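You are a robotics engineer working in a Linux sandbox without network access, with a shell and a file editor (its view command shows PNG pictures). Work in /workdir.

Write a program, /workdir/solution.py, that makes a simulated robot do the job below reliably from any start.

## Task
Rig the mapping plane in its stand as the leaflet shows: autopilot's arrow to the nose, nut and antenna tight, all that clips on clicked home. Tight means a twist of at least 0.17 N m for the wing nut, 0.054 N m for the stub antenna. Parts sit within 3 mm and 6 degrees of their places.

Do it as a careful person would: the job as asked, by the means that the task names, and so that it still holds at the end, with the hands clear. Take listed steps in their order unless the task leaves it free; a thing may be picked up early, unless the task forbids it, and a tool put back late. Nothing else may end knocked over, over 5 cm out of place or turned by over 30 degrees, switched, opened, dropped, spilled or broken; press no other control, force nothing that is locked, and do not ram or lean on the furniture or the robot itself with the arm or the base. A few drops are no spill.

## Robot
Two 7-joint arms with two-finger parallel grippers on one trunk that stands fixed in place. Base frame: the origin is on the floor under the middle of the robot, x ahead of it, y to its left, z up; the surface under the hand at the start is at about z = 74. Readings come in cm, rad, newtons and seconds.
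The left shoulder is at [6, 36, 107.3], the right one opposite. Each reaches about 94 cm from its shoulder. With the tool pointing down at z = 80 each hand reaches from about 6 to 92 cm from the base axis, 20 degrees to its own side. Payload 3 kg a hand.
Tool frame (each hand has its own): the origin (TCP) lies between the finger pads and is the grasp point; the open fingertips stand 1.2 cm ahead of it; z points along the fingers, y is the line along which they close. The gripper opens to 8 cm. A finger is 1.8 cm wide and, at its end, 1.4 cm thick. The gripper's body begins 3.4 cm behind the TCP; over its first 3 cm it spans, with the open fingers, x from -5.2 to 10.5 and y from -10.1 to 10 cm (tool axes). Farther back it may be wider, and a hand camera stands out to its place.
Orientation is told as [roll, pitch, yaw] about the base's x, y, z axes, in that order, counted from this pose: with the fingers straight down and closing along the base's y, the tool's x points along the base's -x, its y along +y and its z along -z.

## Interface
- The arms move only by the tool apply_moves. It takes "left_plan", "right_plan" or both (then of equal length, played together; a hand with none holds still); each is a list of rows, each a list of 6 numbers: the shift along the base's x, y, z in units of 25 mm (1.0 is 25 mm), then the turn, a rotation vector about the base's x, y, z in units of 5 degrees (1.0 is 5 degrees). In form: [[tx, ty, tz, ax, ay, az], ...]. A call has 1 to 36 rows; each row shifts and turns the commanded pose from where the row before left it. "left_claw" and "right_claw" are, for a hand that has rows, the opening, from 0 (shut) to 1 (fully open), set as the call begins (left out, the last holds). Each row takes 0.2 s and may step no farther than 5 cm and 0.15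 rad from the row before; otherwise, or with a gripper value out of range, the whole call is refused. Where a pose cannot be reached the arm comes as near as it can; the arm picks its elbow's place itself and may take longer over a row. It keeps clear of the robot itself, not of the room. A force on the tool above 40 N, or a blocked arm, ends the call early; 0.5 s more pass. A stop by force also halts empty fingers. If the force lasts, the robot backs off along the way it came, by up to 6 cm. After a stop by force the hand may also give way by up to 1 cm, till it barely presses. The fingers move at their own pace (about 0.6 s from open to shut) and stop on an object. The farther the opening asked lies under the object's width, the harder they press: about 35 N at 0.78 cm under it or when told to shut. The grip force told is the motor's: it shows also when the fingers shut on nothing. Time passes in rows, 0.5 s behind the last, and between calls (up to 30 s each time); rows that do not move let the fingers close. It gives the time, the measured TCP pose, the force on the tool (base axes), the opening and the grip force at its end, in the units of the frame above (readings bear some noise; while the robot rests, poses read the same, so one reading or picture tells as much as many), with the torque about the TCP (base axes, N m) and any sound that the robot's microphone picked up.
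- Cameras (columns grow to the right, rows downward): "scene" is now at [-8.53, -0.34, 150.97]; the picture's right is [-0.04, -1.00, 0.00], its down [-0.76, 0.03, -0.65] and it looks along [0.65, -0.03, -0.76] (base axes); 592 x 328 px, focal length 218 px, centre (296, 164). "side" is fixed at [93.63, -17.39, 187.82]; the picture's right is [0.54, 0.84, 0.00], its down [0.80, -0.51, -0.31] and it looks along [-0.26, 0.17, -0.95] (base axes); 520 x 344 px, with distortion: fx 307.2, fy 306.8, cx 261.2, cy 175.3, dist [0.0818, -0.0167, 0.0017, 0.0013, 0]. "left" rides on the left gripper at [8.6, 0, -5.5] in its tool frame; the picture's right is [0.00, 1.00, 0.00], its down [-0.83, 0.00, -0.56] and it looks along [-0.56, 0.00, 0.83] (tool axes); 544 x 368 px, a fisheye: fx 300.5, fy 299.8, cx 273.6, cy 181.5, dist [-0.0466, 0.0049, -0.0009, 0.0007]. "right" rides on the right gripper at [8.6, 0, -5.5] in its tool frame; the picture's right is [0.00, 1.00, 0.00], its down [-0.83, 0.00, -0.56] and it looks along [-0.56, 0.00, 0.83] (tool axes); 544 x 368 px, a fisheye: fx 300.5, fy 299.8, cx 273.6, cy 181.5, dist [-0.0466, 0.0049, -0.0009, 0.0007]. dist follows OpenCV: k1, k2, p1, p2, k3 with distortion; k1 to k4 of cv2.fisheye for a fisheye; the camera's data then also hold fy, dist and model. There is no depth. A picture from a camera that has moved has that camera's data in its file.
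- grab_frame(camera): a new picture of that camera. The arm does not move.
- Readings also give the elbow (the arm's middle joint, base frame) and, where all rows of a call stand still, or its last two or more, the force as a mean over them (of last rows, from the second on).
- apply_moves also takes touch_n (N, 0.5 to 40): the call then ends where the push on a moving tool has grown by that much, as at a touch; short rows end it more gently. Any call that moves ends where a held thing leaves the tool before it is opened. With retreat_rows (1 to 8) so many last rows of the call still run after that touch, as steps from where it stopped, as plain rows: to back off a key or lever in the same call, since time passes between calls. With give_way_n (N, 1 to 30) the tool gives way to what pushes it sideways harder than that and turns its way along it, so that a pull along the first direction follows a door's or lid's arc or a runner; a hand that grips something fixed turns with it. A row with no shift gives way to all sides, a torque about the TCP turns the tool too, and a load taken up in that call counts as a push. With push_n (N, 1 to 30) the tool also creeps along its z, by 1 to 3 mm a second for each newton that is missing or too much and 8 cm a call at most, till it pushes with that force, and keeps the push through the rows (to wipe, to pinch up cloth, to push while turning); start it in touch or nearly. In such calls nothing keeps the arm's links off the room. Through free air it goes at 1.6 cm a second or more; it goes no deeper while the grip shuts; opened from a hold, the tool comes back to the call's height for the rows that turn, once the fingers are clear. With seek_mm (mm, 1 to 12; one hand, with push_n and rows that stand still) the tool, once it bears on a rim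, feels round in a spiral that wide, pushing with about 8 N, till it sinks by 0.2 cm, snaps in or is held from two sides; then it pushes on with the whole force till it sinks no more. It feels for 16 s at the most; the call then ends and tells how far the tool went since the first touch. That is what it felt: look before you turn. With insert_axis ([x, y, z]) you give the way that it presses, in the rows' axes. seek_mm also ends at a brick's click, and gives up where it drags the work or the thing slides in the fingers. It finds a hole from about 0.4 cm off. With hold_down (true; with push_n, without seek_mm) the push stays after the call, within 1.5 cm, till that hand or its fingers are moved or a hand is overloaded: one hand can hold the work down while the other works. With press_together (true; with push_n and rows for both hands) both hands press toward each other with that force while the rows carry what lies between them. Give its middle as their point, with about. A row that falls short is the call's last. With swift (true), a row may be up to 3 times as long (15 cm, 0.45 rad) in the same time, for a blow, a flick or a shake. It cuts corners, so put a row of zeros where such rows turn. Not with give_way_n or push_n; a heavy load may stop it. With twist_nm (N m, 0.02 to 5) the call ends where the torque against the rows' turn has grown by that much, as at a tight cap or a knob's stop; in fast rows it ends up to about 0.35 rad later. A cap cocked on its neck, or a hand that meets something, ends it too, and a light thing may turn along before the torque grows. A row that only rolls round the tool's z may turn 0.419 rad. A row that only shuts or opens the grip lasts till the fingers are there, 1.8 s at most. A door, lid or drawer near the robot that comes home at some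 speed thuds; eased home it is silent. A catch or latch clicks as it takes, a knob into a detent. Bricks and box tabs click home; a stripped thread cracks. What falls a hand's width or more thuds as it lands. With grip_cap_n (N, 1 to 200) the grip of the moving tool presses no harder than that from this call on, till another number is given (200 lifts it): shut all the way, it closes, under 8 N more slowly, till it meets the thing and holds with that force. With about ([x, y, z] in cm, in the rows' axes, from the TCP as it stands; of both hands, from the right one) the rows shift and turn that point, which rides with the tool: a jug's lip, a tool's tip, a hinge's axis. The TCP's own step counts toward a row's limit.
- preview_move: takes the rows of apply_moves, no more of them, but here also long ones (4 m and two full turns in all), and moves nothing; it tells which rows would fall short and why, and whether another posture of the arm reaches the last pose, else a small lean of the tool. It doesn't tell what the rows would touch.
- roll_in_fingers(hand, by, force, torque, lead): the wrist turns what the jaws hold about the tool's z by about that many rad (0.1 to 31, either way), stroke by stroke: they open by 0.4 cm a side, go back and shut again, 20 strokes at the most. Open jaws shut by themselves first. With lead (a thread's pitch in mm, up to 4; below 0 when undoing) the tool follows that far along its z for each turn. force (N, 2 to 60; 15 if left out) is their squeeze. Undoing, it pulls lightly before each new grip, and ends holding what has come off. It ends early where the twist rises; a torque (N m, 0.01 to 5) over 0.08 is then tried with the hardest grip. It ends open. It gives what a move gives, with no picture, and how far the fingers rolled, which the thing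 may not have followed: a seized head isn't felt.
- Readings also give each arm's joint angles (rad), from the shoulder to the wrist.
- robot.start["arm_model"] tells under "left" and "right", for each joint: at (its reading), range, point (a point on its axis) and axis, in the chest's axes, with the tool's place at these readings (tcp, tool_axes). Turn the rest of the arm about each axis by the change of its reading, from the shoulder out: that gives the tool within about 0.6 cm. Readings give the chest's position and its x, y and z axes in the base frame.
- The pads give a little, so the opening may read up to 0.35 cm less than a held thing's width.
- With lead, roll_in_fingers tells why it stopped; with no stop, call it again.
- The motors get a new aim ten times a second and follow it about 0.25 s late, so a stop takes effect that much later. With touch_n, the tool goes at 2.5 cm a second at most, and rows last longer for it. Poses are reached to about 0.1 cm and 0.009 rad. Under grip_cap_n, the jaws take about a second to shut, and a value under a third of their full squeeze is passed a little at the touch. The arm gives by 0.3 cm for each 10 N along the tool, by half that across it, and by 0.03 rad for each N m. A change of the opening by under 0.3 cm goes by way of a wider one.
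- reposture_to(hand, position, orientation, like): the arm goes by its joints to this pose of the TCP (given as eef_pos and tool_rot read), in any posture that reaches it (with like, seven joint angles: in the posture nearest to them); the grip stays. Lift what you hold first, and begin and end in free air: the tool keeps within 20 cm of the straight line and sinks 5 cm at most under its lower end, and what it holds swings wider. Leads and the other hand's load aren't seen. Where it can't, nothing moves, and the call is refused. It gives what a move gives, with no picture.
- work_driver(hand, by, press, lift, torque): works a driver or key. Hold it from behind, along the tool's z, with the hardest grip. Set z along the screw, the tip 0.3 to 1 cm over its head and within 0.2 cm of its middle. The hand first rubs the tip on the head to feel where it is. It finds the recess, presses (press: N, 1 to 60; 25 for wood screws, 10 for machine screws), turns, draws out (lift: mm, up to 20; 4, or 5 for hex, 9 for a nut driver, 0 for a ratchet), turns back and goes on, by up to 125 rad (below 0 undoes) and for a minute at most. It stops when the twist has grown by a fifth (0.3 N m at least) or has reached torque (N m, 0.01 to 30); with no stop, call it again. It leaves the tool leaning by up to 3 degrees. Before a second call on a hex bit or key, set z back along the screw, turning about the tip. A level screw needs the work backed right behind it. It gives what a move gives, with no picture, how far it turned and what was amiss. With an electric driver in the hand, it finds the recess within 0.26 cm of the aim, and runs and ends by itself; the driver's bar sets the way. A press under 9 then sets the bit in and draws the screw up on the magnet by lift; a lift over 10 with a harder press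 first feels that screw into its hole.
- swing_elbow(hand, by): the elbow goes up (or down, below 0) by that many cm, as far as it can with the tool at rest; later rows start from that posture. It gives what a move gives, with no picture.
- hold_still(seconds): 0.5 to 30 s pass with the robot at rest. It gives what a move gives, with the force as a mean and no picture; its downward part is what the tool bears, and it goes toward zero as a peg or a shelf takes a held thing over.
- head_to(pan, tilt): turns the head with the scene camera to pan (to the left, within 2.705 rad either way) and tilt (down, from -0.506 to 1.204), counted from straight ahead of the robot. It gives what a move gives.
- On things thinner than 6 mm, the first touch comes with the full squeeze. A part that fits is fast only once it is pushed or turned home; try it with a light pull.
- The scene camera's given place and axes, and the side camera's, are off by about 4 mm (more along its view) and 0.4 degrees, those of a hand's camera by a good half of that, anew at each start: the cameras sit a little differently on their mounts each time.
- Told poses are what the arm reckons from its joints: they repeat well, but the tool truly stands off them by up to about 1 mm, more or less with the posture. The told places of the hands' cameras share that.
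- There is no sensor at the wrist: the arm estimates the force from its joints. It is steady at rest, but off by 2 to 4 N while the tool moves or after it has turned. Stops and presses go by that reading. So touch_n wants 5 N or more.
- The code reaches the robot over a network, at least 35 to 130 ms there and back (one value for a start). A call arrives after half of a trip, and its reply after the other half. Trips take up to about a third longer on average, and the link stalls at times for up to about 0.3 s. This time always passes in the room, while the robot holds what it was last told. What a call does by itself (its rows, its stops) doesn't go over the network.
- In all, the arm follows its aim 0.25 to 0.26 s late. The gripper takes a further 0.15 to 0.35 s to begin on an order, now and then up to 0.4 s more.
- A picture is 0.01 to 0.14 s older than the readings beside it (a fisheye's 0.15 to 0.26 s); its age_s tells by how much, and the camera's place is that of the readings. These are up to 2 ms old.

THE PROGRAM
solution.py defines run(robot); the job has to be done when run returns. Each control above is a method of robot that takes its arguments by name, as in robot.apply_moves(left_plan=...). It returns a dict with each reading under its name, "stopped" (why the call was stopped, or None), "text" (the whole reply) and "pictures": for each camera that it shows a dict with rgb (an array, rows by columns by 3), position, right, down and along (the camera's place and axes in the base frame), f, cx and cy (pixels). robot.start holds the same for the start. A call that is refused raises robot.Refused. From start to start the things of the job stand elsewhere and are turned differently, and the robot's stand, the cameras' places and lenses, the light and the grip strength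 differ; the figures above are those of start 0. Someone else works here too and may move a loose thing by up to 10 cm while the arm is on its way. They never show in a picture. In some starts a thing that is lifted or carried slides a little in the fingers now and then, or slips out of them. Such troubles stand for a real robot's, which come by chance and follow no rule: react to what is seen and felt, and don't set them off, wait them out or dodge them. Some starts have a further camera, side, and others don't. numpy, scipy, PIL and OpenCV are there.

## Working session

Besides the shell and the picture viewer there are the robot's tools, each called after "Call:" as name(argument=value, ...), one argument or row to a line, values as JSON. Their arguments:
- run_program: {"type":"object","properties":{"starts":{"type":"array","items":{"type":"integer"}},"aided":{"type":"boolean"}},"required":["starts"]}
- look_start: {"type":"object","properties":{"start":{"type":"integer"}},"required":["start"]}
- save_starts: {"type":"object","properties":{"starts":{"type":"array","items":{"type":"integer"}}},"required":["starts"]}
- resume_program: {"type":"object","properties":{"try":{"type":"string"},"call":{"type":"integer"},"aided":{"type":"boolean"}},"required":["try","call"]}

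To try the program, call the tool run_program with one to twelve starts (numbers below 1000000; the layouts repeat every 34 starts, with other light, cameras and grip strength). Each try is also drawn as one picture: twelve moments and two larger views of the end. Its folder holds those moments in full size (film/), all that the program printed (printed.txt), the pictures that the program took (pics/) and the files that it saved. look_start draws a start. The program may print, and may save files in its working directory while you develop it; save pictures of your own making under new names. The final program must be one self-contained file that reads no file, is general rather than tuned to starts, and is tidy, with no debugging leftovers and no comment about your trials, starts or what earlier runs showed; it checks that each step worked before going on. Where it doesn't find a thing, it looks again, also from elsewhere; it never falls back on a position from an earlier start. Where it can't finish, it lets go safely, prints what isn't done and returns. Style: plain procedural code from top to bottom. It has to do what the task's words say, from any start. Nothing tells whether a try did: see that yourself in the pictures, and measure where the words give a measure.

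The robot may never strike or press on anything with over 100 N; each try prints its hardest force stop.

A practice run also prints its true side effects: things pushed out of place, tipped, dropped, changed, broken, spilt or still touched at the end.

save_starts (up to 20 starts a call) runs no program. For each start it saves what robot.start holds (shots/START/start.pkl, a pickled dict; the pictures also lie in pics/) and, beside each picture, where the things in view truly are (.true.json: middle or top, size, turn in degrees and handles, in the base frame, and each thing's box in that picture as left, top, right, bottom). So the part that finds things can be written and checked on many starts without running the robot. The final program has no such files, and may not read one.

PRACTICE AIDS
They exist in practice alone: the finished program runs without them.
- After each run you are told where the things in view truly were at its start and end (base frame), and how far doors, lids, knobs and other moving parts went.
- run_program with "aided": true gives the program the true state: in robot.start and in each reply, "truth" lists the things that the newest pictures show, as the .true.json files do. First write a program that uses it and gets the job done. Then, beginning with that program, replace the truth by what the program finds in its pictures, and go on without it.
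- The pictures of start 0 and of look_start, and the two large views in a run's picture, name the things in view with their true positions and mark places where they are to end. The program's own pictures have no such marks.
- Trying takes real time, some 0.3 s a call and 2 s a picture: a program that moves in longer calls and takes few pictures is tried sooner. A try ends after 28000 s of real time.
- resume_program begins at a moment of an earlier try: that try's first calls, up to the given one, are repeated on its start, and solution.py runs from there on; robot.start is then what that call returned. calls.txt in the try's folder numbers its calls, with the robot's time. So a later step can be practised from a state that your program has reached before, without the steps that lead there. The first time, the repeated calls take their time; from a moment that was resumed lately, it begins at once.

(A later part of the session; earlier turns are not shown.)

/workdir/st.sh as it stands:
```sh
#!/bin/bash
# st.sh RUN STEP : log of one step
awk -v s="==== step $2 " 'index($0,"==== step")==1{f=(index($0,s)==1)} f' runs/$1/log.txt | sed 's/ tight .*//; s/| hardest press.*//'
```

```bash
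cd /workdir && ./st.sh 016_start63 16 | cut -c1-260 | head -150; wc src/*
```

```text
==== step 16 fin call 472 cpu 41 real 1405
pick fin right cost 1.81 [1.30 0.00 7.05] w 0.60  tilt 0.11 to [76.57 -5.08 82.76] lean 0.12 0.19
  #473 970s r 13 claw=0.14 [60.96 -38.35 93.43] F [-1.2 -0.3 -0.8] w 1.08 G0
  view 131
refit fin [0.10 0.01 -0.01] [-0.08 0.05 -0.36] 0.69 seen 1.00
  #475 972s r 6 [61.05 -38.34 84.09] F [-1.4 0.5 0.2] w 1.08 G0
  view 132
refit fin [0.00 0.04 -0.03] [-0.03 -0.04 -0.49] 0.63 seen 1.00
  #477 974s r 7 touch_n=10 [61.04 -38.34 81.37] F [-0.4 -0.4 -0.9] w 1.08 G0
  #478 975s r 2 claw=0.0 [61.04 -38.34 81.38] F [-0.1 -0.4 -0.6] w 0.57 G21
  #479 976s r 3 [61.00 -38.33 84.33] F [0.4 -1.2 -1.8] w 0.57 G21
  #480 978s r 17 [61.09 -38.26 102.21] F [-0.2 -0.7 -0.6] w 0.00 G17 | row 7 (right): the held thing left the tool; the commanded pose is now the measured one
TROUBLE stopped in row 7 (right hand): the held thing left the tool; the commanded pose is now the measured one
  #481 980s r 2 grip_cap_n=200 claw=0.07 [61.10 -38.26 102.14] F [0.3 -0.4 -1.4] w 0.59 G0
  #482 981s r 2 [61.12 -38.27 104.12] F [-0.2 -0.7 -2.1] w 0.59 G0
  #483 985s r 11 claw=1.0 [61.66 -38.15 95.85] F [-0.6 -0.8 -0.4] w 7.94 G0
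  view 133
  #485 992s r 34 claw=1.0 [60.75 -37.80 95.88] F [3.6 2.6 -4.7] w 7.94 G0
  view 134
  #487 997s r 19 claw=1.0 [61.08 -38.97 95.79] F [0.8 0.9 -2.1] w 7.94 G0
  view 135
looked for fin 0 (0.85 0.33) [66.99 -37.98 75.00]
  #489 1002s r 19 claw=1.0 [71.72 -41.36 87.25] F [0.3 -0.7 -0.1] w 7.94 G0
  view 136
  #491 1010s r 36 claw=1.0 [69.03 -38.92 87.87] F [5.1 2.3 -6.3] w 7.94 G0
  #492 1011s r 2 [68.93 -38.86 87.28] F [5.0 2.3 -6.4] w 7.94 G0
joints off [0.60 0.12 -0.64 -0.02 0.50 0.07 -0.31]
  #493 1013s r reposture_to [68.86 -38.88 87.42] F [3.5 3.5 -6.3] w 7.94 G0
  view 137
  #495 1017s r 16 claw=1.0 [66.45 -41.61 87.44] F [3.0 1.3 -3.7] w 7.94 G0
  view 138
  #497 1021s r 16 claw=1.0 [69.26 -44.08 87.40] F [-0.1 -0.1 -1.8] w 7.94 G0
joints off [-0.45 0.07 0.49 -0.02 -0.37 0.05 0.23]
  #498 1023s r reposture_to [69.21 -44.13 87.41] F [-0.3 -1.5 -1.6] w 7.94 G0
  view 139
examined fin 0.82 [69.06 -41.45 74.67] up [0.01 -1.00 -0.09] ((0.82 95) (0.22 95) (0.15 94) (0.11 94) (0.10 94) (0.09 94) (0.06 94) (0.05 94) (0.05 0) (0.05 0) (0.04 0) (0.04 1))
slide fin right [2.00 0.00 0.00] tilt 0.00
  #500 1034s r 7 claw=0.0 [69.05 -41.60 88.23] F [0.5 -0.4 -0.7] w 0.00 G15
  view 140
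refit fin [0.06 -0.14 0.16] [-1.78 -1.49 -0.47] 0.76 seen 1.00
  #502 1036s r 6 [69.06 -41.80 79.50] F [0.3 -1.1 -1.0] w 0.00 G15
  view 141
refit fin [0.07 -0.11 0.06] [-0.23 -1.75 -0.20] 0.83 seen 1.00
  #504 1037s r 3 [69.11 -41.90 77.35] F [0.4 -1.0 -0.4] w 0.00 G15
  #505 1040s r 10 touch_n=6 [69.13 -41.90 76.36] F [-1.5 1.3 4.0] w 0.00 G15
  #506 1041s r 6 push_n=7 [70.97 -41.88 76.29] F [-5.7 0.4 6.5] w 0.00 G15
  #507 1043s r 5 [71.05 -41.90 88.02] F [0.0 1.4 -2.9] w 0.00 G16
mended [0.08 -0.02 -0.27] [0.04 -0.11 0.12]
  #508 1044s r 1 [71.05 -41.88 88.10] F [-0.1 1.9 -2.2] w 0.00 G15
  #509 1045s r 2 [70.99 -41.88 88.25] F [0.7 2.1 -1.6] w 0.00 G15
  #510 1046s r 2 claw=1.0 [70.99 -41.85 88.26] F [0.5 1.3 -2.0] w 7.99 G0
  view 142
slid 0.24
  #512 1050s r 13 claw=1.0 [71.12 -41.13 95.83] F [0.3 0.3 0.4] w 7.99 G0
  view 143
  #514 1057s r 34 claw=1.0 [70.17 -40.91 95.85] F [3.4 3.7 -4.8] w 7.99 G0
  view 144
  #516 1062s r 19 claw=1.0 [70.49 -41.96 95.82] F [0.1 -0.3 -1.5] w 7.99 G0
  view 145
looked for fin 0 (0.86 0.10) [67.86 -37.99 75.03]
  #518 1067s r 19 claw=1.0 [72.63 -41.37 87.23] F [-0.5 0.4 -0.1] w 7.99 G0
  view 146
  #520 1075s r 36 claw=1.0 [69.86 -38.96 87.91] F [3.1 2.1 -7.3] w 7.99 G0
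  #521 1076s r 2 [69.82 -38.94 87.31] F [3.3 3.0 -5.8] w 7.99 G0
joints off [0.45 0.07 -0.49 -0.02 0.38 0.05 -0.25]
  #522 1078s r reposture_to [69.70 -38.90 87.46] F [3.8 3.2 -4.6] w 7.99 G0
  view 147
  #524 1082s r 16 claw=1.0 [67.32 -41.65 87.43] F [2.7 2.2 -2.9] w 7.99 G0
  view 148
  #526 1086s r 16 claw=1.0 [70.11 -44.08 87.42] F [-0.6 1.0 -0.9] w 7.99 G0
joints off [-0.45 0.07 0.50 -0.02 -0.39 0.05 0.24]
  #527 1087s r reposture_to [69.97 -44.08 87.44] F [0.3 1.7 -2.2] w 7.99 G0
  view 149
examined fin 0.82 [69.93 -41.50 74.69] up [0.01 -1.00 -0.08] ((0.82 95) (0.22 95) (0.13 94) (0.10 94) (0.09 94) (0.09 94) (0.05 0) (0.05 0) (0.05 0) (0.04 94) (0.04 94) (0.04 1))
pick fin right cost -2.24 [0.00 0.00 1.35] w 4.80  tilt 0.35 to [77.99 -32.48 75.00] lean 94.87 94.57
  #529 1094s r 9 claw=0.66 [68.63 -39.08 87.26] F [-1.2 1.5 -0.2] w 5.29 G0
  view 150
refit fin [0.10 -0.02 0.14] [-0.97 -0.50 -0.59] 0.77 seen 1.00
  #531 1096s r 6 [68.74 -39.17 78.08] F [-0.8 0.9 -1.3] w 5.29 G0
  view 151
refit fin [-0.01 -0.02 -0.11] [-0.48 -0.71 0.05] 0.77 seen 1.00
  #533 1099s r 7 touch_n=10 [68.71 -39.11 75.38] F [-0.7 -0.5 0.6] w 5.29 G0
  #534 1100s r 2 claw=0.0 [68.72 -39.14 75.39] F [-1.3 -1.0 -0.1] w 4.78 G21
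  #535 1102s r 3 [68.68 -39.14 78.35] F [-0.8 -0.1 -1.1] w 4.78 G21
  #536 1105s r 14 [77.50 -33.62 85.28] F [1.0 0.7 -0.4] w 4.78 G21
  view 152
in hand fin wide [0.09 -0.02 0.27] [0.00 -4.58 0.76] 0.83
set down share 1 leaning 0.00 unsure True
  #538 1106s r 3 [77.42 -33.62 79.27] F [2.2 0.1 -1.1] w 4.78 G21
  #539 1109s r 9 touch_n=8 [77.44 -33.63 75.93] F [-1.1 0.3 1.3] w 4.78 G21
  #540 1111s r 10 touch_n=6 [77.45 -33.63 75.39] F [-0.2 -0.1 1.2] w 4.78 G21 | row 6 (right): touch
  #541 1112s r 2 grip_cap_n=200 claw=0.7 [77.45 -33.63 75.39] F [0.1 -0.4 0.4] w 5.59 G0
  #542 1114s r 5 [77.44 -33.63 82.36] F [0.9 0.4 -0.5] w 5.59 G0
  view 153
refit fin [0.16 -0.13 0.18] [-0.03 0.14 -1.40] 0.79 seen 1.00
  #544 1119s r 20 claw=1.0 [78.63 -35.92 87.56] F [-1.1 0.8 2.3] w 7.99 G0
  view 154
  #546 1127s r 36 claw=1.0 [75.90 -33.49 87.99] F [1.8 1.3 -3.8] w 7.99 G0
  #547 1128s r 2 [75.89 -33.54 87.52] F [1.5 1.5 -3.6] w 7.99 G0
joints off [0.40 0.07 -0.49 -0.02 0.42 0.05 -0.23]
  #548 1129s r reposture_to [75.96 -33.50 87.63] F [3.1 1.3 -4.6] w 7.99 G0
  view 155
  #550 1133s r 16 claw=1.0 [73.44 -36.28 87.52] F [1.1 0.3 -0.4] w 7.99 G0
  view 156
  #552 1137s r 16 claw=1.0 [76.27 -38.64 87.60] F [0.4 -0.9 -0.3] w 7.99 G0
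joints off [-0.41 0.08 0.51 -0.02 -0.44 0.06 0.25]
  #553 1139s r reposture_to [76.25 -38.62 87.58] F [-0.4 0.1 1.7] w 7.99 G0
  view 157
examined fin 0.80 [76.05 -35.94 74.70] up [-0.01 -1.00 -0.08] ((0.80 95) (0.21 94) (0.10 94) (0.09 95) (0.08 94) (0.06 94) (0.05 95) (0.05 0) (0.04 0) (0.04 1) (0.04 0) (0.03 94))
pick fin right cost -3.71 [0.00 0.00 1.35] w 4.80  tilt 0.38 to [78.01 -32.50 75.00] lean 94.75 94.57
  #555 1146s r 8 claw=0.66 [77.43 -33.59 87.31] F [-0.3 0.3 0.0] w 5.29 G0
  view 158
refit fin [0.05 -0.18 0.29] [0.26 -0.17 -0.96] 0.78 seen 1.00
  #557 1148s r 6 [77.50 -33.79 78.26] F [0.0 -0.2 -0.1] w 5.29 G0
  view 159
refit fin [-0.02 -0.01 -0.15] [-0.62 0.56 0.20] 0.82 seen 1.00
  #559 1150s r 7 touch_n=10 [77.46 -33.81 75.48] F [0.6 -0.2 0.3] w 5.29 G0
  #560 1151s r 2 claw=0.0 [77.46 -33.81 75.49] F [0.5 -0.2 -0.1] w 4.78 G21
  #561 1152s r 3 [77.40 -33.81 78.43] F [-0.4 -1.1 0.2] w 4.78 G21
  #562 1155s r 7 [77.44 -33.71 85.29] F [-0.3 0.2 1.1] w 4.78 G21
  view 160
in hand fin wide [-0.02 -0.05 0.09] [-0.52 0.34 0.16] 0.82
set down share 1 leaning 0.00 unsure True
  #564 1156s r 3 [77.39 -33.67 79.35] F [-0.9 0.3 0.8] w 4.78 G21
  #565 1158s r 9 touch_n=8 [77.42 -33.64 75.93] F [0.1 0.6 1.1] w 4.78 G21
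  #566 1160s r 10 touch_n=6 [77.43 -33.64 75.48] F [0.8 -1.3 -0.6] w 4.78 G21 | row 7 (right): touch
  #567 1162s r 2 grip_cap_n=200 claw=0.7 [77.43 -33.65 75.48] F [1.1 -1.4 -0.7] w 5.59 G0
  #568 1163s r 5 [77.41 -33.63 82.52] F [0.6 0.2 -2.3] w 5.59 G0
  view 161
refit fin [0.19 0.02 0.16] [-0.50 0.61 -1.10] 0.77 seen 1.00
  #570 1168s r 20 claw=1.0 [78.77 -35.82 87.59] F [-1.2 -1.6 1.7] w 7.99 G0
  view 162
  #572 1176s r 36 claw=1.0 [76.04 -33.38 87.97] F [3.9 1.8 -4.8] w 7.99 G0
  #573 1177s r 2 [76.06 -33.41 87.59] F [3.7 1.9 -4.3] w 7.99 G0
joints off [0.41 0.08 -0.50 -0.02 0.43 0.05 -0.24]
  #574 1179s r reposture_to [75.95 -33.42 87.59] F [3.4 2.2 -4.9] w 7.99 G0
  view 163
  #576 1183s r 16 claw=1.0 [73.56 -36.08 87.62] F [2.8 0.0 -1.5] w 7.99 G0
  view 164
  #578 1187s r 16 claw=1.0 [76.31 -38.53 87.60] F [1.2 -0.2 -0.5] w 7.99 G0
joints off [-0.41 0.08 0.51 -0.02 -0.44 0.06 0.24]
  #579 1188s r reposture_to [76.30 -38.51 87.56] F [0.9 -0.9 -1.2] w 7.99 G0
  view 165
examined fin 0.81 [76.09 -35.83 74.70] up [-0.01 -1.00 -0.08] ((0.81 95) (0.25 95) (0.07 95) (0.07 94) (0.07 94) (0.06 94) (0.05 0) (0.05 95) (0.04 0) (0.03 95) (0.03 0) (0.03 0))
pick fin right cost -3.69 [0.00 0.00 1.35] w 4.80  tilt 0.58 to [80.02 -28.50 75.00] lean 94.81 94.57
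  #581 1194s r 8 claw=0.66 [77.47 -33.52 87.38] F [0.3 0.4 0.0] w 5.29 G0
  view 166
refit fin [0.06 -0.12 0.22] [-0.50 0.54 -0.65] 0.77 seen 1.00
  #583 1196s r 6 [77.52 -33.61 78.13] F [1.0 -0.1 0.0] w 5.29 G0
  view 167
    21    120    710 src/00_head.py
   203    908   7734 src/10_geom.py
   172   1079   8568 src/20_models.py
   197   1367  10012 src/30_edges.py
   242   1649  13341 src/40_search.py
   162    930   7573 src/50_arms.py
   494   3338  26932 src/60_plan.py
    62    316   2806 src/70_job.py
   194   1302   9960 src/75_look.py
   338   1798  15936 src/80_handle.py
    92    360   3382 src/90_run.py
  2177  13167 106954 total
```

```bash
cd /workdir && cat src/60_plan.py
```

```text
# ---------------------------------------------------------------- room for the hand

MAP_CELL, MAP_STEP = 0.15, 0.11
MAP_CORNER, MAP_SIZE = np.array([10.0, -84.0]), (760, 1120)
MARGINS = (0.15, 0.5, 1.0, 1.7)


def shell(solids, spacing):
    """Points on the faces of convex solids."""
    points = np.vstack([cover(corners[face], spacing) for corners in solids for face in ConvexHull(corners).simplices])
    points = np.vstack([*solids, points])
    return points[thinned(points, spacing)].astype(np.float32)


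FINGER_POINTS = shell([corners for _, corners in SHAPES["finger"][0]] + [box(span(0.88), (0, 1.4), (0, 1.2))], 0.3)
BODY_POINTS = shell([np.vstack([box(span(2.1), span(10.1), [-3.4]), box(span(3.1), span(10.4), (-6.5, -11.0))]),
                     box((-5.2, -2.5), span(1.7), (-7.7, -3.9)),
                     carry(shift(9.15, 0, -6.25) @ turn(y=-0.6), box(span(1.1), span(1.2), span(1.0))),
                     mirrored([(2.5, 0.6, -8.0), (2.5, 0.6, -9.0), (8.6, 0.6, -6.1), (8.6, 0.6, -7.0)])], 0.7)
KEY_POINTS = BODY_POINTS[BODY_POINTS[:, 2] > -7.8][spread_out(BODY_POINTS[BODY_POINTS[:, 2] > -7.8], 90)]
WRIST_POINTS = shell([post(0, 0, [(5.5, -11.0), (5.5, -28.0)], 10)], 2.0)
BALL_POINTS = shell([post(0, 0, [(2.5, -6.0), (5.5, -3.5), (6.5, 0), (5.5, 3.5)], 8)], 2.2)


def map_cells(points):
    cells = ((points[..., :2] - MAP_CORNER) / MAP_CELL + 0.5).astype(np.int32)
    return np.clip(cells[..., 0], 0, MAP_SIZE[0] - 1), np.clip(cells[..., 1], 0, MAP_SIZE[1] - 1)


def height_maps(things):
    """How high the things stand over the table, grown by each of the margins."""
    return drawn_maps(tuple((kind, tuple(pose.ravel())) for kind, pose in things))


@functools.lru_cache(8)
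def drawn_maps(things):
    heights = np.zeros(MAP_SIZE, np.uint8)
    for kind, pose in things:
        points = carry(np.reshape(pose, (4, 4)), MODELS[kind].skin)
        steps = np.clip(np.round((points[:, 2] - job.table) / MAP_STEP), 1, 238).astype(np.uint8)
        np.maximum.at(heights, map_cells(points), steps)
    left, top, columns, rows = cv2.boundingRect(heights)
    used = np.s_[max(top - 12, 0):top + rows + 12, max(left - 12, 0):left + columns + 12]
    maps = np.zeros((len(MARGINS), *MAP_SIZE), np.uint8)
    for k, margin in enumerate(MARGINS):
        size = 2 * round(margin / MAP_CELL) + 1
        grown = cv2.dilate(heights[used], cv2.getStructuringElement(cv2.MORPH_ELLIPSE, (size, size)))
        maps[k][used] = grown + (grown > 0) * np.uint8(0.7 * margin / MAP_STEP)
    return maps


def margins_kept(points, maps):
    """For rows of points, how many of the maps all of a row lie above."""
    cells, steps = map_cells(points), (points[..., 2] - job.table) / MAP_STEP
    return sum((steps >= heights[cells]).all(-1).astype(int) for heights in maps)


def placed(poses, points):
    """The points carried by each of the poses."""
    poses = np.asarray(poses, np.float32)
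    return np.asarray(points, np.float32) @ poses[:, :3, :3].transpose(0, 2, 1) + poses[:, None, :3, 3]


def finger_points(opening):
    return np.vstack([carry(finger, FINGER_POINTS) for finger in finger_poses(min(opening, WIDEST))])


def arm_is_clear(hand, tools, joints, maps):
    """Whether the wrist and the forearm, which bulges toward the other arm, pass over all things."""
    _, points, axes = arm_poses(hand, joints)
    wrist, forearm, inward = points[:, 4], points[:, 3] - points[:, 4], -SIDE[hand] * axes[:, 5]
    balls = [(wrist + part * forearm + bulge * inward)[:, None] + size * BALL_POINTS
             for part, bulge, size in ((0, 0, 1), (0.2, 0, 1), (0, 8.7, 0.8), (0.17, 7.5, 0.65))]
    return margins_kept(np.concatenate(balls + [placed(tools, WRIST_POINTS)], 1), maps[3:]) > 0


def slant(tools):
    return np.arccos(np.clip(-tools[..., 2, 2], -1, 1))


def still_open(costs):
    """The indices of the finite costs, in batches."""
    indices = np.flatnonzero(costs < np.inf)
    return [indices[first:first + 200] for first in range(0, len(indices), 200)]


def stance_costs(hand, tools, width, maps):
    """How awkward each tool pose is around a thing so wide (inf: no reach or no room), and the joints."""
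    tools, fingers = np.asarray(tools), finger_points(width + 0.5)
    joints, across = np.zeros((len(tools), 7)), np.maximum(-SIDE[hand] * tools[:, 1, 3], 0)
    costs = np.where((across > 28) | (slant(tools) > 70 * DEG), np.inf, 0.015 * across)
    for pose in job.bad_spots:
        costs += 3 * (length((tools - pose)[:, :2, 3]) < 3) * (np.abs(tools - pose)[:, :3, :3].max((1, 2)) < 0.2)
    for points, lowest, grown, prices in ((KEY_POINTS, 0.3, maps[1:2], [0]), (fingers, 0.03, maps[:3], [1.2, 0.3, 0]),
                                          (BODY_POINTS, 0.3, maps[1:], [1.0, 0.3, 0])):
        for some in still_open(costs):
            there = placed(tools[some], points)
            costs[some] += np.take([np.inf, *prices],
                                   margins_kept(there, grown) * (there[..., 2].min(1) > job.table + lowest))
    for some in still_open(costs):
        joints[some], strain = solve_arm(hand, tools[some])
        costs[some] += np.where(arm_is_clear(hand, tools[some], joints[some], maps), strain, np.inf)
    return costs, joints


# ---------------------------------------------------------------- grips and seats

SEATING, MOVING, RIGHTING, TURNING, ASKEW, PRESSING = "seating", "moving", "righting", "turning", "askew", "pressing"


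def grip(width, floor, x=0.0, y=0.0, angles=(90,), rise=0, cost=0.0, uses=(SEATING, MOVING, RIGHTING)):
    """Where a part may be held: the fingers close along one of the angles and reach down to the floor."""
    ways = [(turn(z=angle * DEG) @ turn(y=rise * DEG))[:3, 0] * sign for angle in angles for sign in (1, -1)]
    return Record(width=width, floor=floor, point=np.array([x, y, floor + 0.85]), ways=ways, cost=cost, uses=uses)


def askew_grips(long, wide, top, xs=(0,), most=90, rises=(0, 10, -10, 20, -20)):
    """For tight corners: the jaws catch the top of a block at any angle, and turn it as they close."""
    grips = []
    for x, angle, rise, bite in itertools.product(xs, range(90 - most, 91 + most, 10), rises, (1.1, 0.6)):
        along, across = np.abs([np.cos(angle * DEG), np.sin(angle * DEG)]) + 1e-6
        width = min(long * along + wide * across, (wide + 2.4 * along) / across, (long + 2.4 * across) / along)
        slope = np.sin(abs(rise) * DEG)
        off = abs(angle - 90) if most < 90 else min(angle % 90, -angle % 90)
        if width < 7.4 and (not x or abs(angle - 90) < 60):
            grips.append(grip(width + 1.7 * slope, max(top - bite - slope * width / 2, 0.15), x, 0, [angle], rise,
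                              0.04 * off + 0.08 * abs(rise) + 2 * (1.1 - bite), [ASKEW]))
    return grips


def box_grips(long, wide, top, floor, xs=(0,)):
    return ([grip(wide, floor, uses=(SEATING, MOVING)), grip(long, floor, angles=[0], cost=0.2, uses=[MOVING]),
             grip(wide, 0.6 * top - 0.85, uses=[RIGHTING]), grip(long, 0.6 * top - 0.85, angles=[0], uses=[RIGHTING])]
            + askew_grips(long, wide, top, xs))


ROUND = range(0, 180, 15)


def disc_grips(wide, floor):
    return [grip(wide, floor, angles=ROUND)] + [
        grip(wide + 0.02 * abs(rise), 0.6, angles=range(0, 180, 6), rise=rise, cost=0.08 * abs(rise), uses=[ASKEW])
        for rise in (6, -6, 11, -11)]


WINGS = (("green wing", 1), ("red wing", -1))
GRIPS = {
    "battery": box_grips(5.2, 3.2, 3.3, 2.1, (0, 1.5, -1.5)),
    "camera": box_grips(3.0, 3.6, 3.3, 2.1),
    "autopilot": box_grips(2.8, 3.0, 3.2, 2.5),
    "hatch": [grip(5.6, floor, x, cost=0.06 * x * x + floor - 0.7, uses=(MOVING, RIGHTING, SEATING)[:3 - (abs(x) > 3)])
              for x in (0, 2.5, -2.5, 5, -5) for floor in (0.7, 1.5)] + [grip(2.3, 0.3, x, rise=90, uses=[RIGHTING])
                                                                         for x in span(2.5)],
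    "gps": disc_grips(3.2, 0.25),
    **{wing: [grip(2.3, 1.4, -0.6, way * 9.2), grip(1.9, 1.3, -0.6, way * 16.5, cost=1.0),
              grip(6.95, -0.6, 0.2, way * 26.3, [0], uses=[TURNING]),
              grip(7.4, -0.6, 0.15, way * 21, [0], uses=[RIGHTING])] for wing, way in WINGS},
    "clamp": [grip(5.4, 0.17), grip(7.6, 0.17, angles=[0], cost=2.5, uses=[MOVING])]
    + [grip(5.4, 0.17, x, cost=0.6, uses=[MOVING]) for x in span(2)],
    "nut": disc_grips(2.5, 0.3) + [grip(2.5, 0.85, angles=ROUND, cost=1.0, uses=[MOVING])],
    "servo": box_grips(2.3, 1.2, 2.3, 1.1),
    "pod": [grip(2.4, 1.32, -0.4)] + askew_grips(9.0, 2.4, 2.4, (0.3, -2.4), 40)
    + [grip(2.4, 1.32, x, rise=rise, cost=0.3 + 0.03 * abs(rise), uses=[MOVING])
       for x in (0.3, -2.4) for rise in (0, 12, -12, 21, -21)],
    "winglet": [grip(0.5, 2.2, 0.5), grip(0.5, 3.6, 1.2, cost=0.6), grip(0.5, 4.5, 1.6, cost=1.2, uses=[MOVING]),
                grip(4.2, 0.38, 0.1, angles=[0], uses=[RIGHTING])] + askew_grips(3.0, 0.5, 5.0, [1.5], 50),
    "tailplane": [grip(5.0, 0.15, y=y, angles=[0], cost=0.3 * abs(y)) for y in (0, 1.0, -1.0)]
    + [grip(5.1, 0.15, 0.22, -1.7 * way, [17.3 * way], cost=2.5, uses=[SEATING]) for way in (1, -1)]
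    + [grip(1.0, 0.8, 0.4, uses=[PRESSING])],
    "fin": [grip(0.6, 4.6, 0.7), grip(0.6, 6.2, 1.3, cost=0.6), grip(0.6, 7.2, 1.6, cost=1.2, uses=[MOVING]),
            grip(4.8, 0.5, angles=[0], uses=[RIGHTING])] + askew_grips(3.2, 0.6, 7.5, [1.4], 50),
    "antenna": [grip(1.1, 4.1, angles=ROUND, uses=(SEATING, MOVING)),
                grip(1.2, 2.2, angles=ROUND, uses=(MOVING, RIGHTING))],
}
TILTS = np.array([turn(y=angle * DEG) for angle in (0, 8, -8, 16, -16, 24, -24, 30, -30, 36, -36, 41, -41, 46, -46,
                                                    54, -54)])
PAD_CORNERS = box(span(0.88), [0], (-0.5, 1.2))


def seat(kind, base, x, y, z, depth, turns=(0,), leans=(0,), tilt=31):
    """A step of the leaflet: the part's place on its base, how deep it goes in, and the turns that look alike.

    At the end of the arms' reach the part may go in at one of the leans, and the hand may tilt on it.
    """
    return Record(kind=kind, base=base, place=shift(x, y, z), depth=depth, turns=[turn(z=a * DEG) for a in turns],
                  leans=np.multiply(leans, DEG), tilt=tilt * DEG)


EITHER_WAY, ANY_WAY = (0, 180), range(0, 360, 15)
STEPS = [seat("battery", "fuselage", -15.6, 0, 4.35, 1.8, EITHER_WAY),
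         seat("camera", "fuselage", -10.9, 0, 4.35, 1.8, EITHER_WAY),
         seat("autopilot", "fuselage", -7.35, 0, 4.35, 1.8),
         seat("hatch", "fuselage", -12.0, 0, 6.17, 2.4, EITHER_WAY),
         seat("gps", "hatch", 0, 0, 2.37, 0.9, ANY_WAY),
         *[seat(wing, "fuselage", 0, 0, 8.58, 2.0) for wing, _ in WINGS],
         seat("clamp", "fuselage", 0, 0, 9.78, 1.85, EITHER_WAY),
         seat("nut", "fuselage", 0, 0, 10.58, 1.05, ANY_WAY, tilt=2),
         *[seat("servo", wing, -0.6, way * 16.49, 1.38, 0.8, EITHER_WAY) for wing, way in WINGS],
         *[seat("pod", wing, -0.6, way * 9.2, 1.36, 0.8) for wing, way in WINGS],
         *[seat("winglet", wing, -0.6, way * 26.58, 1.4, 0.8) for wing, way in WINGS],
         seat("tailplane", "fuselage", 16.02, 0, 7.95, 2.0, leans=(0, 4, 7, 9, 11, 13, 15), tilt=47),
         seat("fin", "fuselage", 16.02, 0, 8.75, 1.2, tilt=47),
         seat("antenna", "fuselage", 7.8, 0, 8.7, 0.9, ANY_WAY, (0, 1.5, 3, 4), tilt=2)]
TWIST = {"nut": 0.17, "antenna": 0.054}
CLIPS = ("hatch", "gps", "pod", "winglet", "fin")


def grip_poses(hold, pose):
    """The tool poses that take a thing at this pose by one of its grips."""
    tools = np.zeros((0, 4, 4))
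    for closing in hold.ways @ pose[:3, :3].T:
        if abs(closing[2]) < 0.38:
            along = (closing * closing[2] - UP) / np.sqrt(1 - closing[2] ** 2)
            upright = shift(*carry(pose, hold.point))
            upright[:3, :3] = np.transpose([np.cross(closing, along), closing, along])
            tools = np.vstack([tools, upright @ TILTS @ shift(z=-0.35)])
    if is_upright(pose):
        tools[:, :3, 3] += np.outer(hold.floor - placed(inverse(pose) @ tools, PAD_CORNERS)[..., 2].min(1), pose[:3, 2])
    lowest = placed(tools, PAD_CORNERS)[..., 2].min(1) - np.abs(tools[:, 2, 1]) * (hold.width / 2 + 1.7)
    tools[:, 2, 3] += np.maximum(job.table + 0.1 - lowest, 0)
    return tools[(lowest > job.table - 0.15) | (ASKEW not in hold.uses)]


def is_covered(kind, pose, others, margin):
    """Whether a wing or the tailplane reaches over the thing, or within this margin of it."""
    points = carry(pose, MODELS[kind].skin[MODELS[kind].skin_picks])
    return any(hidden_by(MODELS[other], place, points, points[0] + 1e4 * UP, margin).any()
               for other, place in others if other.endswith(("wing", "tailplane"))
               and carry(place, MODELS[other].middle)[2] > points[:, 2].mean() + 0.5)


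def pick_options(kind, pose, others, use, count, tilt=np.pi):
    """For each hand and grip, the best tool poses that take the thing, with their costs and joints."""
    if is_covered(kind, pose, others, 0.1):
        return []
    maps, options = height_maps(others), []
    with_itself = height_maps([(kind, pose)])[1:2]
    for hold in (hold for hold in GRIPS[kind] if use in hold.uses):
        tools = grip_poses(hold, pose)
        tools = tools[-tools[:, :3, 2] @ pose[:3, 2] >= np.cos(tilt)]
        for hand in HANDS:
            costs, joints = stance_costs(hand, tools, hold.width, maps)
            costs += hold.cost + 1.5 * slant(tools) + 0.15 * (hand != job.hand)
            best = np.argsort(costs)[:np.isfinite(costs).sum()]
            best = best[margins_kept(placed(tools[best], BODY_POINTS), with_itself) > 0][:count]
            if len(best):
                options.append(Record(hand=hand, hold=hold, tools=tools[best], costs=costs[best], joints=joints[best]))
    return sorted(options, key=lambda option: option.costs[0])


def moving_use(pose):
    return MOVING if is_upright(pose) else RIGHTING


def pick_cost(kind, pose, others):
    options = [] if is_covered(kind, pose, others, 1.2) else pick_options(kind, pose, others, moving_use(pose), 1)
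    return options[0].costs[0] if options else np.inf


def carry_plans(pose, options, goals, others, strict=0.5):
    """Ways to take a thing from its pose to one of the goals, the best first.

    goals are pairs of a pose and its cost; strict weighs the tool's slant there.
    """
    maps, plans = height_maps(others), []
    for option in options if goals else ():
        ends = (np.array([goal for goal, _ in goals]) @ inverse(pose) @ option.tools[:, None]).reshape(-1, 4, 4)
        costs, joints = stance_costs(option.hand, ends, option.hold.width, maps)
        swing = np.abs(joints - np.repeat(option.joints, len(goals), 0)).max(1)
        costs += (option.costs[:, None] + [cost for _, cost in goals]).ravel() + strict * slant(ends) ** 2 + 0.1 * swing
        plans += [Record(hand=option.hand, hold=option.hold, tool=inverse(pose) @ option.tools[k // len(goals)],
                         goal=goals[k % len(goals)][0], cost=costs[k]) for k in np.flatnonzero(costs < np.inf)]
    return sorted(plans, key=lambda plan: plan.cost)


# ---------------------------------------------------------------- planning ahead

def poses_of(*left_out):
    return [(thing.kind, thing.pose) for thing in job.things
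            if thing.pose is not None and not any(thing is other for other in left_out)]


def thing_called(kind):
    return next(thing for thing in job.things if thing.kind == kind)


def loose_parts():
    return [thing for thing in job.things if thing.kind in GRIPS and not thing.seated and thing.pose is not None]


def middle_of(thing):
    return thing.last_seen if thing.pose is None else carry(thing.pose, MODELS[thing.kind].middle)


def seat_pose(step):
    base = thing_called(step.base)
    if base.seated:
        return base.pose @ step.place
    return seat_pose(next(other for other in STEPS if other.kind == step.base)) @ step.place


def seat_plans(part, pose, others):
    """Ways to take the part straight to its seat."""
    step = STEPS[part.step]
    options, home = pick_options(part.kind, pose, others, SEATING, 32, step.tilt), seat_pose(step)
    for angle in step.leans:
        leaning = raised(home, 5 * angle) @ turn(y=-angle)
        plans = carry_plans(pose, options, [(leaning @ alike, 60 * angle) for alike in step.turns], others, 6.0)
        if plans:
            return plans
    return []


def rigged_up_to(number):
    """The things that stay, with the plane as it is before this step."""
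    return ([(kind, pose) for kind, pose in poses_of() if kind not in GRIPS]
            + [(step.kind, seat_pose(step)) for step in STEPS[:number]])


def would_be_shut_in(part, number):
    """Whether this step would leave a loose part hard to get at."""
    step = STEPS[number]
    if number < 3 or not near_to([(step.kind, seat_pose(step))], part.kind, part.pose, 22.0):
        return False
    after = pick_cost(part.kind, part.pose, rigged_up_to(number + 1))
    return after > 2.2 and after >= pick_cost(part.kind, part.pose, rigged_up_to(number)) + 0.8


def room_around(others):
    """For each map cell, how far it is to the nearest thing or to the table's edge."""
    free = job.top & (height_maps(others)[0] == 0)
    return cv2.distanceTransform(free.astype(np.uint8), cv2.DIST_L2, 3) * MAP_CELL


def free_places(part, stance, count):
    """Poses and costs for the part, standing that way up, at so many bare spots in each strip of the table."""
    model, target = MODELS[part.kind], carry(seat_pose(STEPS[part.step]), MODELS[part.kind].middle)
    rigged = rigged_up_to(len(STEPS))
    room = room_around(rigged + poses_of(part))
    headroom = room_around([(kind, pose) for kind, pose in rigged if kind != "rest"])
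    spots = np.array(list(itertools.product(range(36, 85, 2), range(-62, 63, 2), [job.table])))
    worth = (0.4 * np.minimum(room[map_cells(spots)] - model.radius, 5) + 0.2 * np.minimum(headroom[map_cells(spots)], 12)
             - 0.02 * (length(spots - middle_of(part)) + length(spots - target))
             - sum(length(spots - place) < model.radius + 14 for place in part.keep_off) * 3.0)
    centred, places = shift(*-carry(stance, model.middle)[:2]) @ stance, []
    for strip in (0, 1, 2, 3) * count:
        best = np.where(np.digitize(spots[:, 1], (-27, 0, 27)) == strip, worth, -np.inf).argmax()
        spot, value = spots[best], worth[best]
        worth[length(spots - spot) < 9] = -np.inf
        for angle in np.arange(0, 360, 30) * DEG:
            goal = shift(*spot) @ turn(z=angle) @ centred
            spare = room[map_cells(carry(goal, model.skin[model.skin_picks]))].min()
            if spare > 1.0:
                places.append((goal, 0.3 * max(3 - spare, 0) - value))
    return places


def rocking_path(kind, pose, tool):
    """Tool poses that let a leaning part, which pivots between the fingers, down onto its foot."""
    corners, twist = carry(pose, MODELS[kind].corners), np.r_[0, 0, 0, turn_between(pose, at_rest(kind, pose))]
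    straighten, path = -0.4 * twist * (length(twist) > 45 * DEG), []
    for share in np.linspace(0, 1, int(length(twist) / (2.5 * DEG)) + 2):
        there = nudged(tool, share * straighten, tool[:3, 3])
        there[:3, 3] = nudged(tool, share * twist, corners[corners[:, 2].argmin()])[:3, 3]
        path.append(raised(there, max(job.table + 0.1 - carry(there, PAD_CORNERS)[:, 2].min(), 0)))
    return path


def turning_plans(part, pose, others):
    """Ways to turn a wing over: it is taken by its tip, stood on its root, and let down on the other side."""
    options, goals = pick_options(part.kind, pose, others, TURNING, 40), []
    to_root = -np.sign(MODELS[part.kind].middle) * (0, 1, 0)
    for (goal, cost), angle in itertools.product(free_places(part, SAME, 4) if options else (), (1.1, 1.25, 1.4)):
        leaning = resting(part.kind, goal, np.sin(angle) * to_root - np.cos(angle) * UP)
        goals.append((raised(leaning, job.table), cost + 4 * angle))
    return [plan for plan in carry_plans(pose, options, goals, others)[:80] if np.isfinite(stance_costs(
        plan.hand, rocking_path(part.kind, plan.goal, plan.goal @ plan.tool)[::-5], WIDEST, height_maps(others))[0]).all()]


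def righting_plans(part, pose, others):
    """Ways to give a fallen part a quarter turn: taken with the hand tilted one way, set down tilted the other."""
    if part.kind.endswith("wing") and lean(pose) > 130 * DEG:
        return turning_plans(part, pose, others)
    options = pick_options(part.kind, pose, others, RIGHTING, 40)
    options = [changed(option, tools=option.tools[level], costs=option.costs[level], joints=option.joints[level])
               for option in options for level in [np.abs(option.tools[:, 2, 1]) < 0.15] if level.any()]
    on_its_flank = part.kind == "hatch" and abs(pose[2, 1]) > 0.7
    if on_its_flank or lean(pose) > 130 * DEG:
        downs = [down for down in SIDES if down in FALLEN.get(part.kind, ()) and abs(pose[2, :3] @ down) < 0.7]
    else:
        downs = [-UP]
    goals = []
    for down in downs if options else ():
        for goal, cost in free_places(part, resting(part.kind, SAME, down), 1):
            for short in (0, 7 * DEG, 13 * DEG):
                leaning = resting(part.kind, goal, np.cos(short) * np.array(down) - np.sin(short) * pose[2, :3])
                goals.append((raised(leaning, job.table), cost + 12 * short))
    return carry_plans(pose, options, goals, others)


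def best_onward(part, plans):
    """Of ways to set a part down, the best one from whose end it can go on toward its seat in its turn."""
    later = rigged_up_to(part.step) + [(other.kind, other.pose) for other in loose_parts() if other.step > part.step]
    plans = list({id(plan.goal): plan for plan in plans[::-1]}.values())
    plans.sort(key=lambda plan: plan.cost)
    totals = []
    for plan in plans:
        pose = raised(at_rest(part.kind, plan.goal), job.table)
        upright = is_upright(pose)
        onward = seat_plans(part, pose, later) if upright else righting_plans(part, pose, poses_of(part))
        totals.append(plan.cost + (onward[0].cost if onward else np.inf) + 9 * is_covered(part.kind, pose, later, 2.0))
        if np.isfinite(totals).sum() >= (8 if upright else 3) and (min(totals) < plan.cost + 4 or not upright):
            break
    return plans[np.argmin(totals)] if plans else None


def righting_plan(part, others):
    return None if is_upright(part.pose) else best_onward(part, righting_plans(part, part.pose, others))


def aside_plan(part, others, use=None):
    """The best way to set a part down, the same way up, on bare table."""
    options = pick_options(part.kind, part.pose, others, use or moving_use(part.pose), 4)[:4]
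    goals = free_places(part, at_rest(part.kind, part.pose), 4) if options else []
    return best_onward(part, carry_plans(part.pose, options, goals, others))


def askew_plan(part, others):
    return aside_plan(part, others, ASKEW)


def bearing_points(part):
    """Places on top of a part that lie well over its foot."""
    skin = carry(part.pose, MODELS[part.kind].skin)
    foot = skin[skin[:, 2] < skin[:, 2].min() + 0.2]
    points = np.vstack([foot.mean(0) + share * (foot[spread_out(foot, count)] - foot.mean(0))
                        for share, count in ((0, 1), (0.35, 4), (0.7, 8))])
    points = points[thinned(points - points[0], 0.9)]
    points[:, 2] = [skin[length((skin - point)[:, :2]) < 0.7, 2].max() for point in points]
    return points


def slide_plan(part, others):
    """A way to slide a low part, under a fingertip, to where it can be gripped."""
    spots = bearing_points(part)
    if spots[:, 2].max() > job.table + 4:
        return None
    maps, low = height_maps(others), height_maps([(kind, pose) for kind, pose in others if pose[2, 3] < job.table + 3])
    turns = np.vstack([turn(z=yaw * DEG) @ DOWN @ TILTS[:11] @ turn(x=rise * DEG)
                       for yaw in range(0, 360, 10) for rise in (0, 12, -12, 22, -22)])
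    tips = placed(turns, box(span(0.61), span(1.43), [1.2]))
    bearing = tips[..., 2:] < tips[..., 2:].min(1, keepdims=True) + 0.01
    turns[:, :3, 3] = -(tips * bearing).sum(1) / bearing.sum(1)
    points, tools = np.repeat(spots, len(turns), 0), np.tile(turns, (len(spots), 1, 1))
    tools[:, :3, 3] += points
    first = np.array([stance_costs(hand, tools, 0, maps)[0] + 3 * slant(tools) for hand in HANDS])
    outline, ways = carry(part.pose, MODELS[part.kind].skin[MODELS[part.kind].skin_picks]), []
    for way in np.vstack([ring(0, 0, 0, distance, 16) for distance in (2.0, 4.0, 6.5, 9.0)]) if first.min() < np.inf else ():
        track = outline + 0.2 * UP + np.linspace(0.6 / length(way), 1, 10)[:, None, None] * way
        spare = margins_kept(track, low[:2])
        if spare.all() and (np.diff(spare) >= 0).all() and spare[-1] == 2 and job.top[map_cells(track)].all():
            ways.append((pick_cost(part.kind, shift(*way) @ part.pose, others) + 0.1 * length(way), way))
    plans = []
    for cost, way in sorted((pair for pair in ways if pair[0] < np.inf), key=lambda pair: pair[0])[:12]:
        ahead, astray, _ = ((points - middle_of(part)) @ turn(z=np.arctan2(way[1], way[0]))[:3, :3]).T
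        costs = cost + first + np.abs(astray) + 0.5 * np.maximum(-ahead, 0)
        for hand, row in zip(HANDS, costs):
            best = np.argsort(row)[:min(300, np.isfinite(row).sum())]
            totals = row[best] + np.mean([stance_costs(hand, shift(*part_way * way) @ tools[best], 0, maps)[0]
                                          for part_way in np.linspace(0.2, 1, 5)], 0)
            plans += [Record(hand=hand, tool=inverse(part.pose) @ tools[k], way=way, cost=total)
                      for k, total in zip(best, totals) if total < np.inf]
    return min(plans, key=lambda plan: plan.cost, default=None)


def clearing_plan(part, waiting=()):
    """The next move toward having a part upright and easy to get at: the part to move, and how."""
    part.keep_off, waiting = [middle_of(other) for other in waiting], (*waiting, part)
    near = [other for other in loose_parts() if not any(other is one for one in waiting)
            and near_to([(other.kind, other.pose)], part.kind, part.pose, 11.0)]
    near.sort(key=lambda other: length(carry(other.pose, MODELS[other.kind].skin) - middle_of(part)).min())
    for planner in (righting_plan, aside_plan, askew_plan, slide_plan):
        plan = planner(part, poses_of(part))
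        if plan:
            return part, plan
        if planner is not righting_plan and near and len(waiting) < 4 and planner(part, poses_of(part, *near)):
            hindrance = next(other for count, other in enumerate(near, 1)
                             if count == len(near) or planner(part, poses_of(part, *near[:count])))
            move = clearing_plan(hindrance, waiting)
            if move:
                return move
    return None
```

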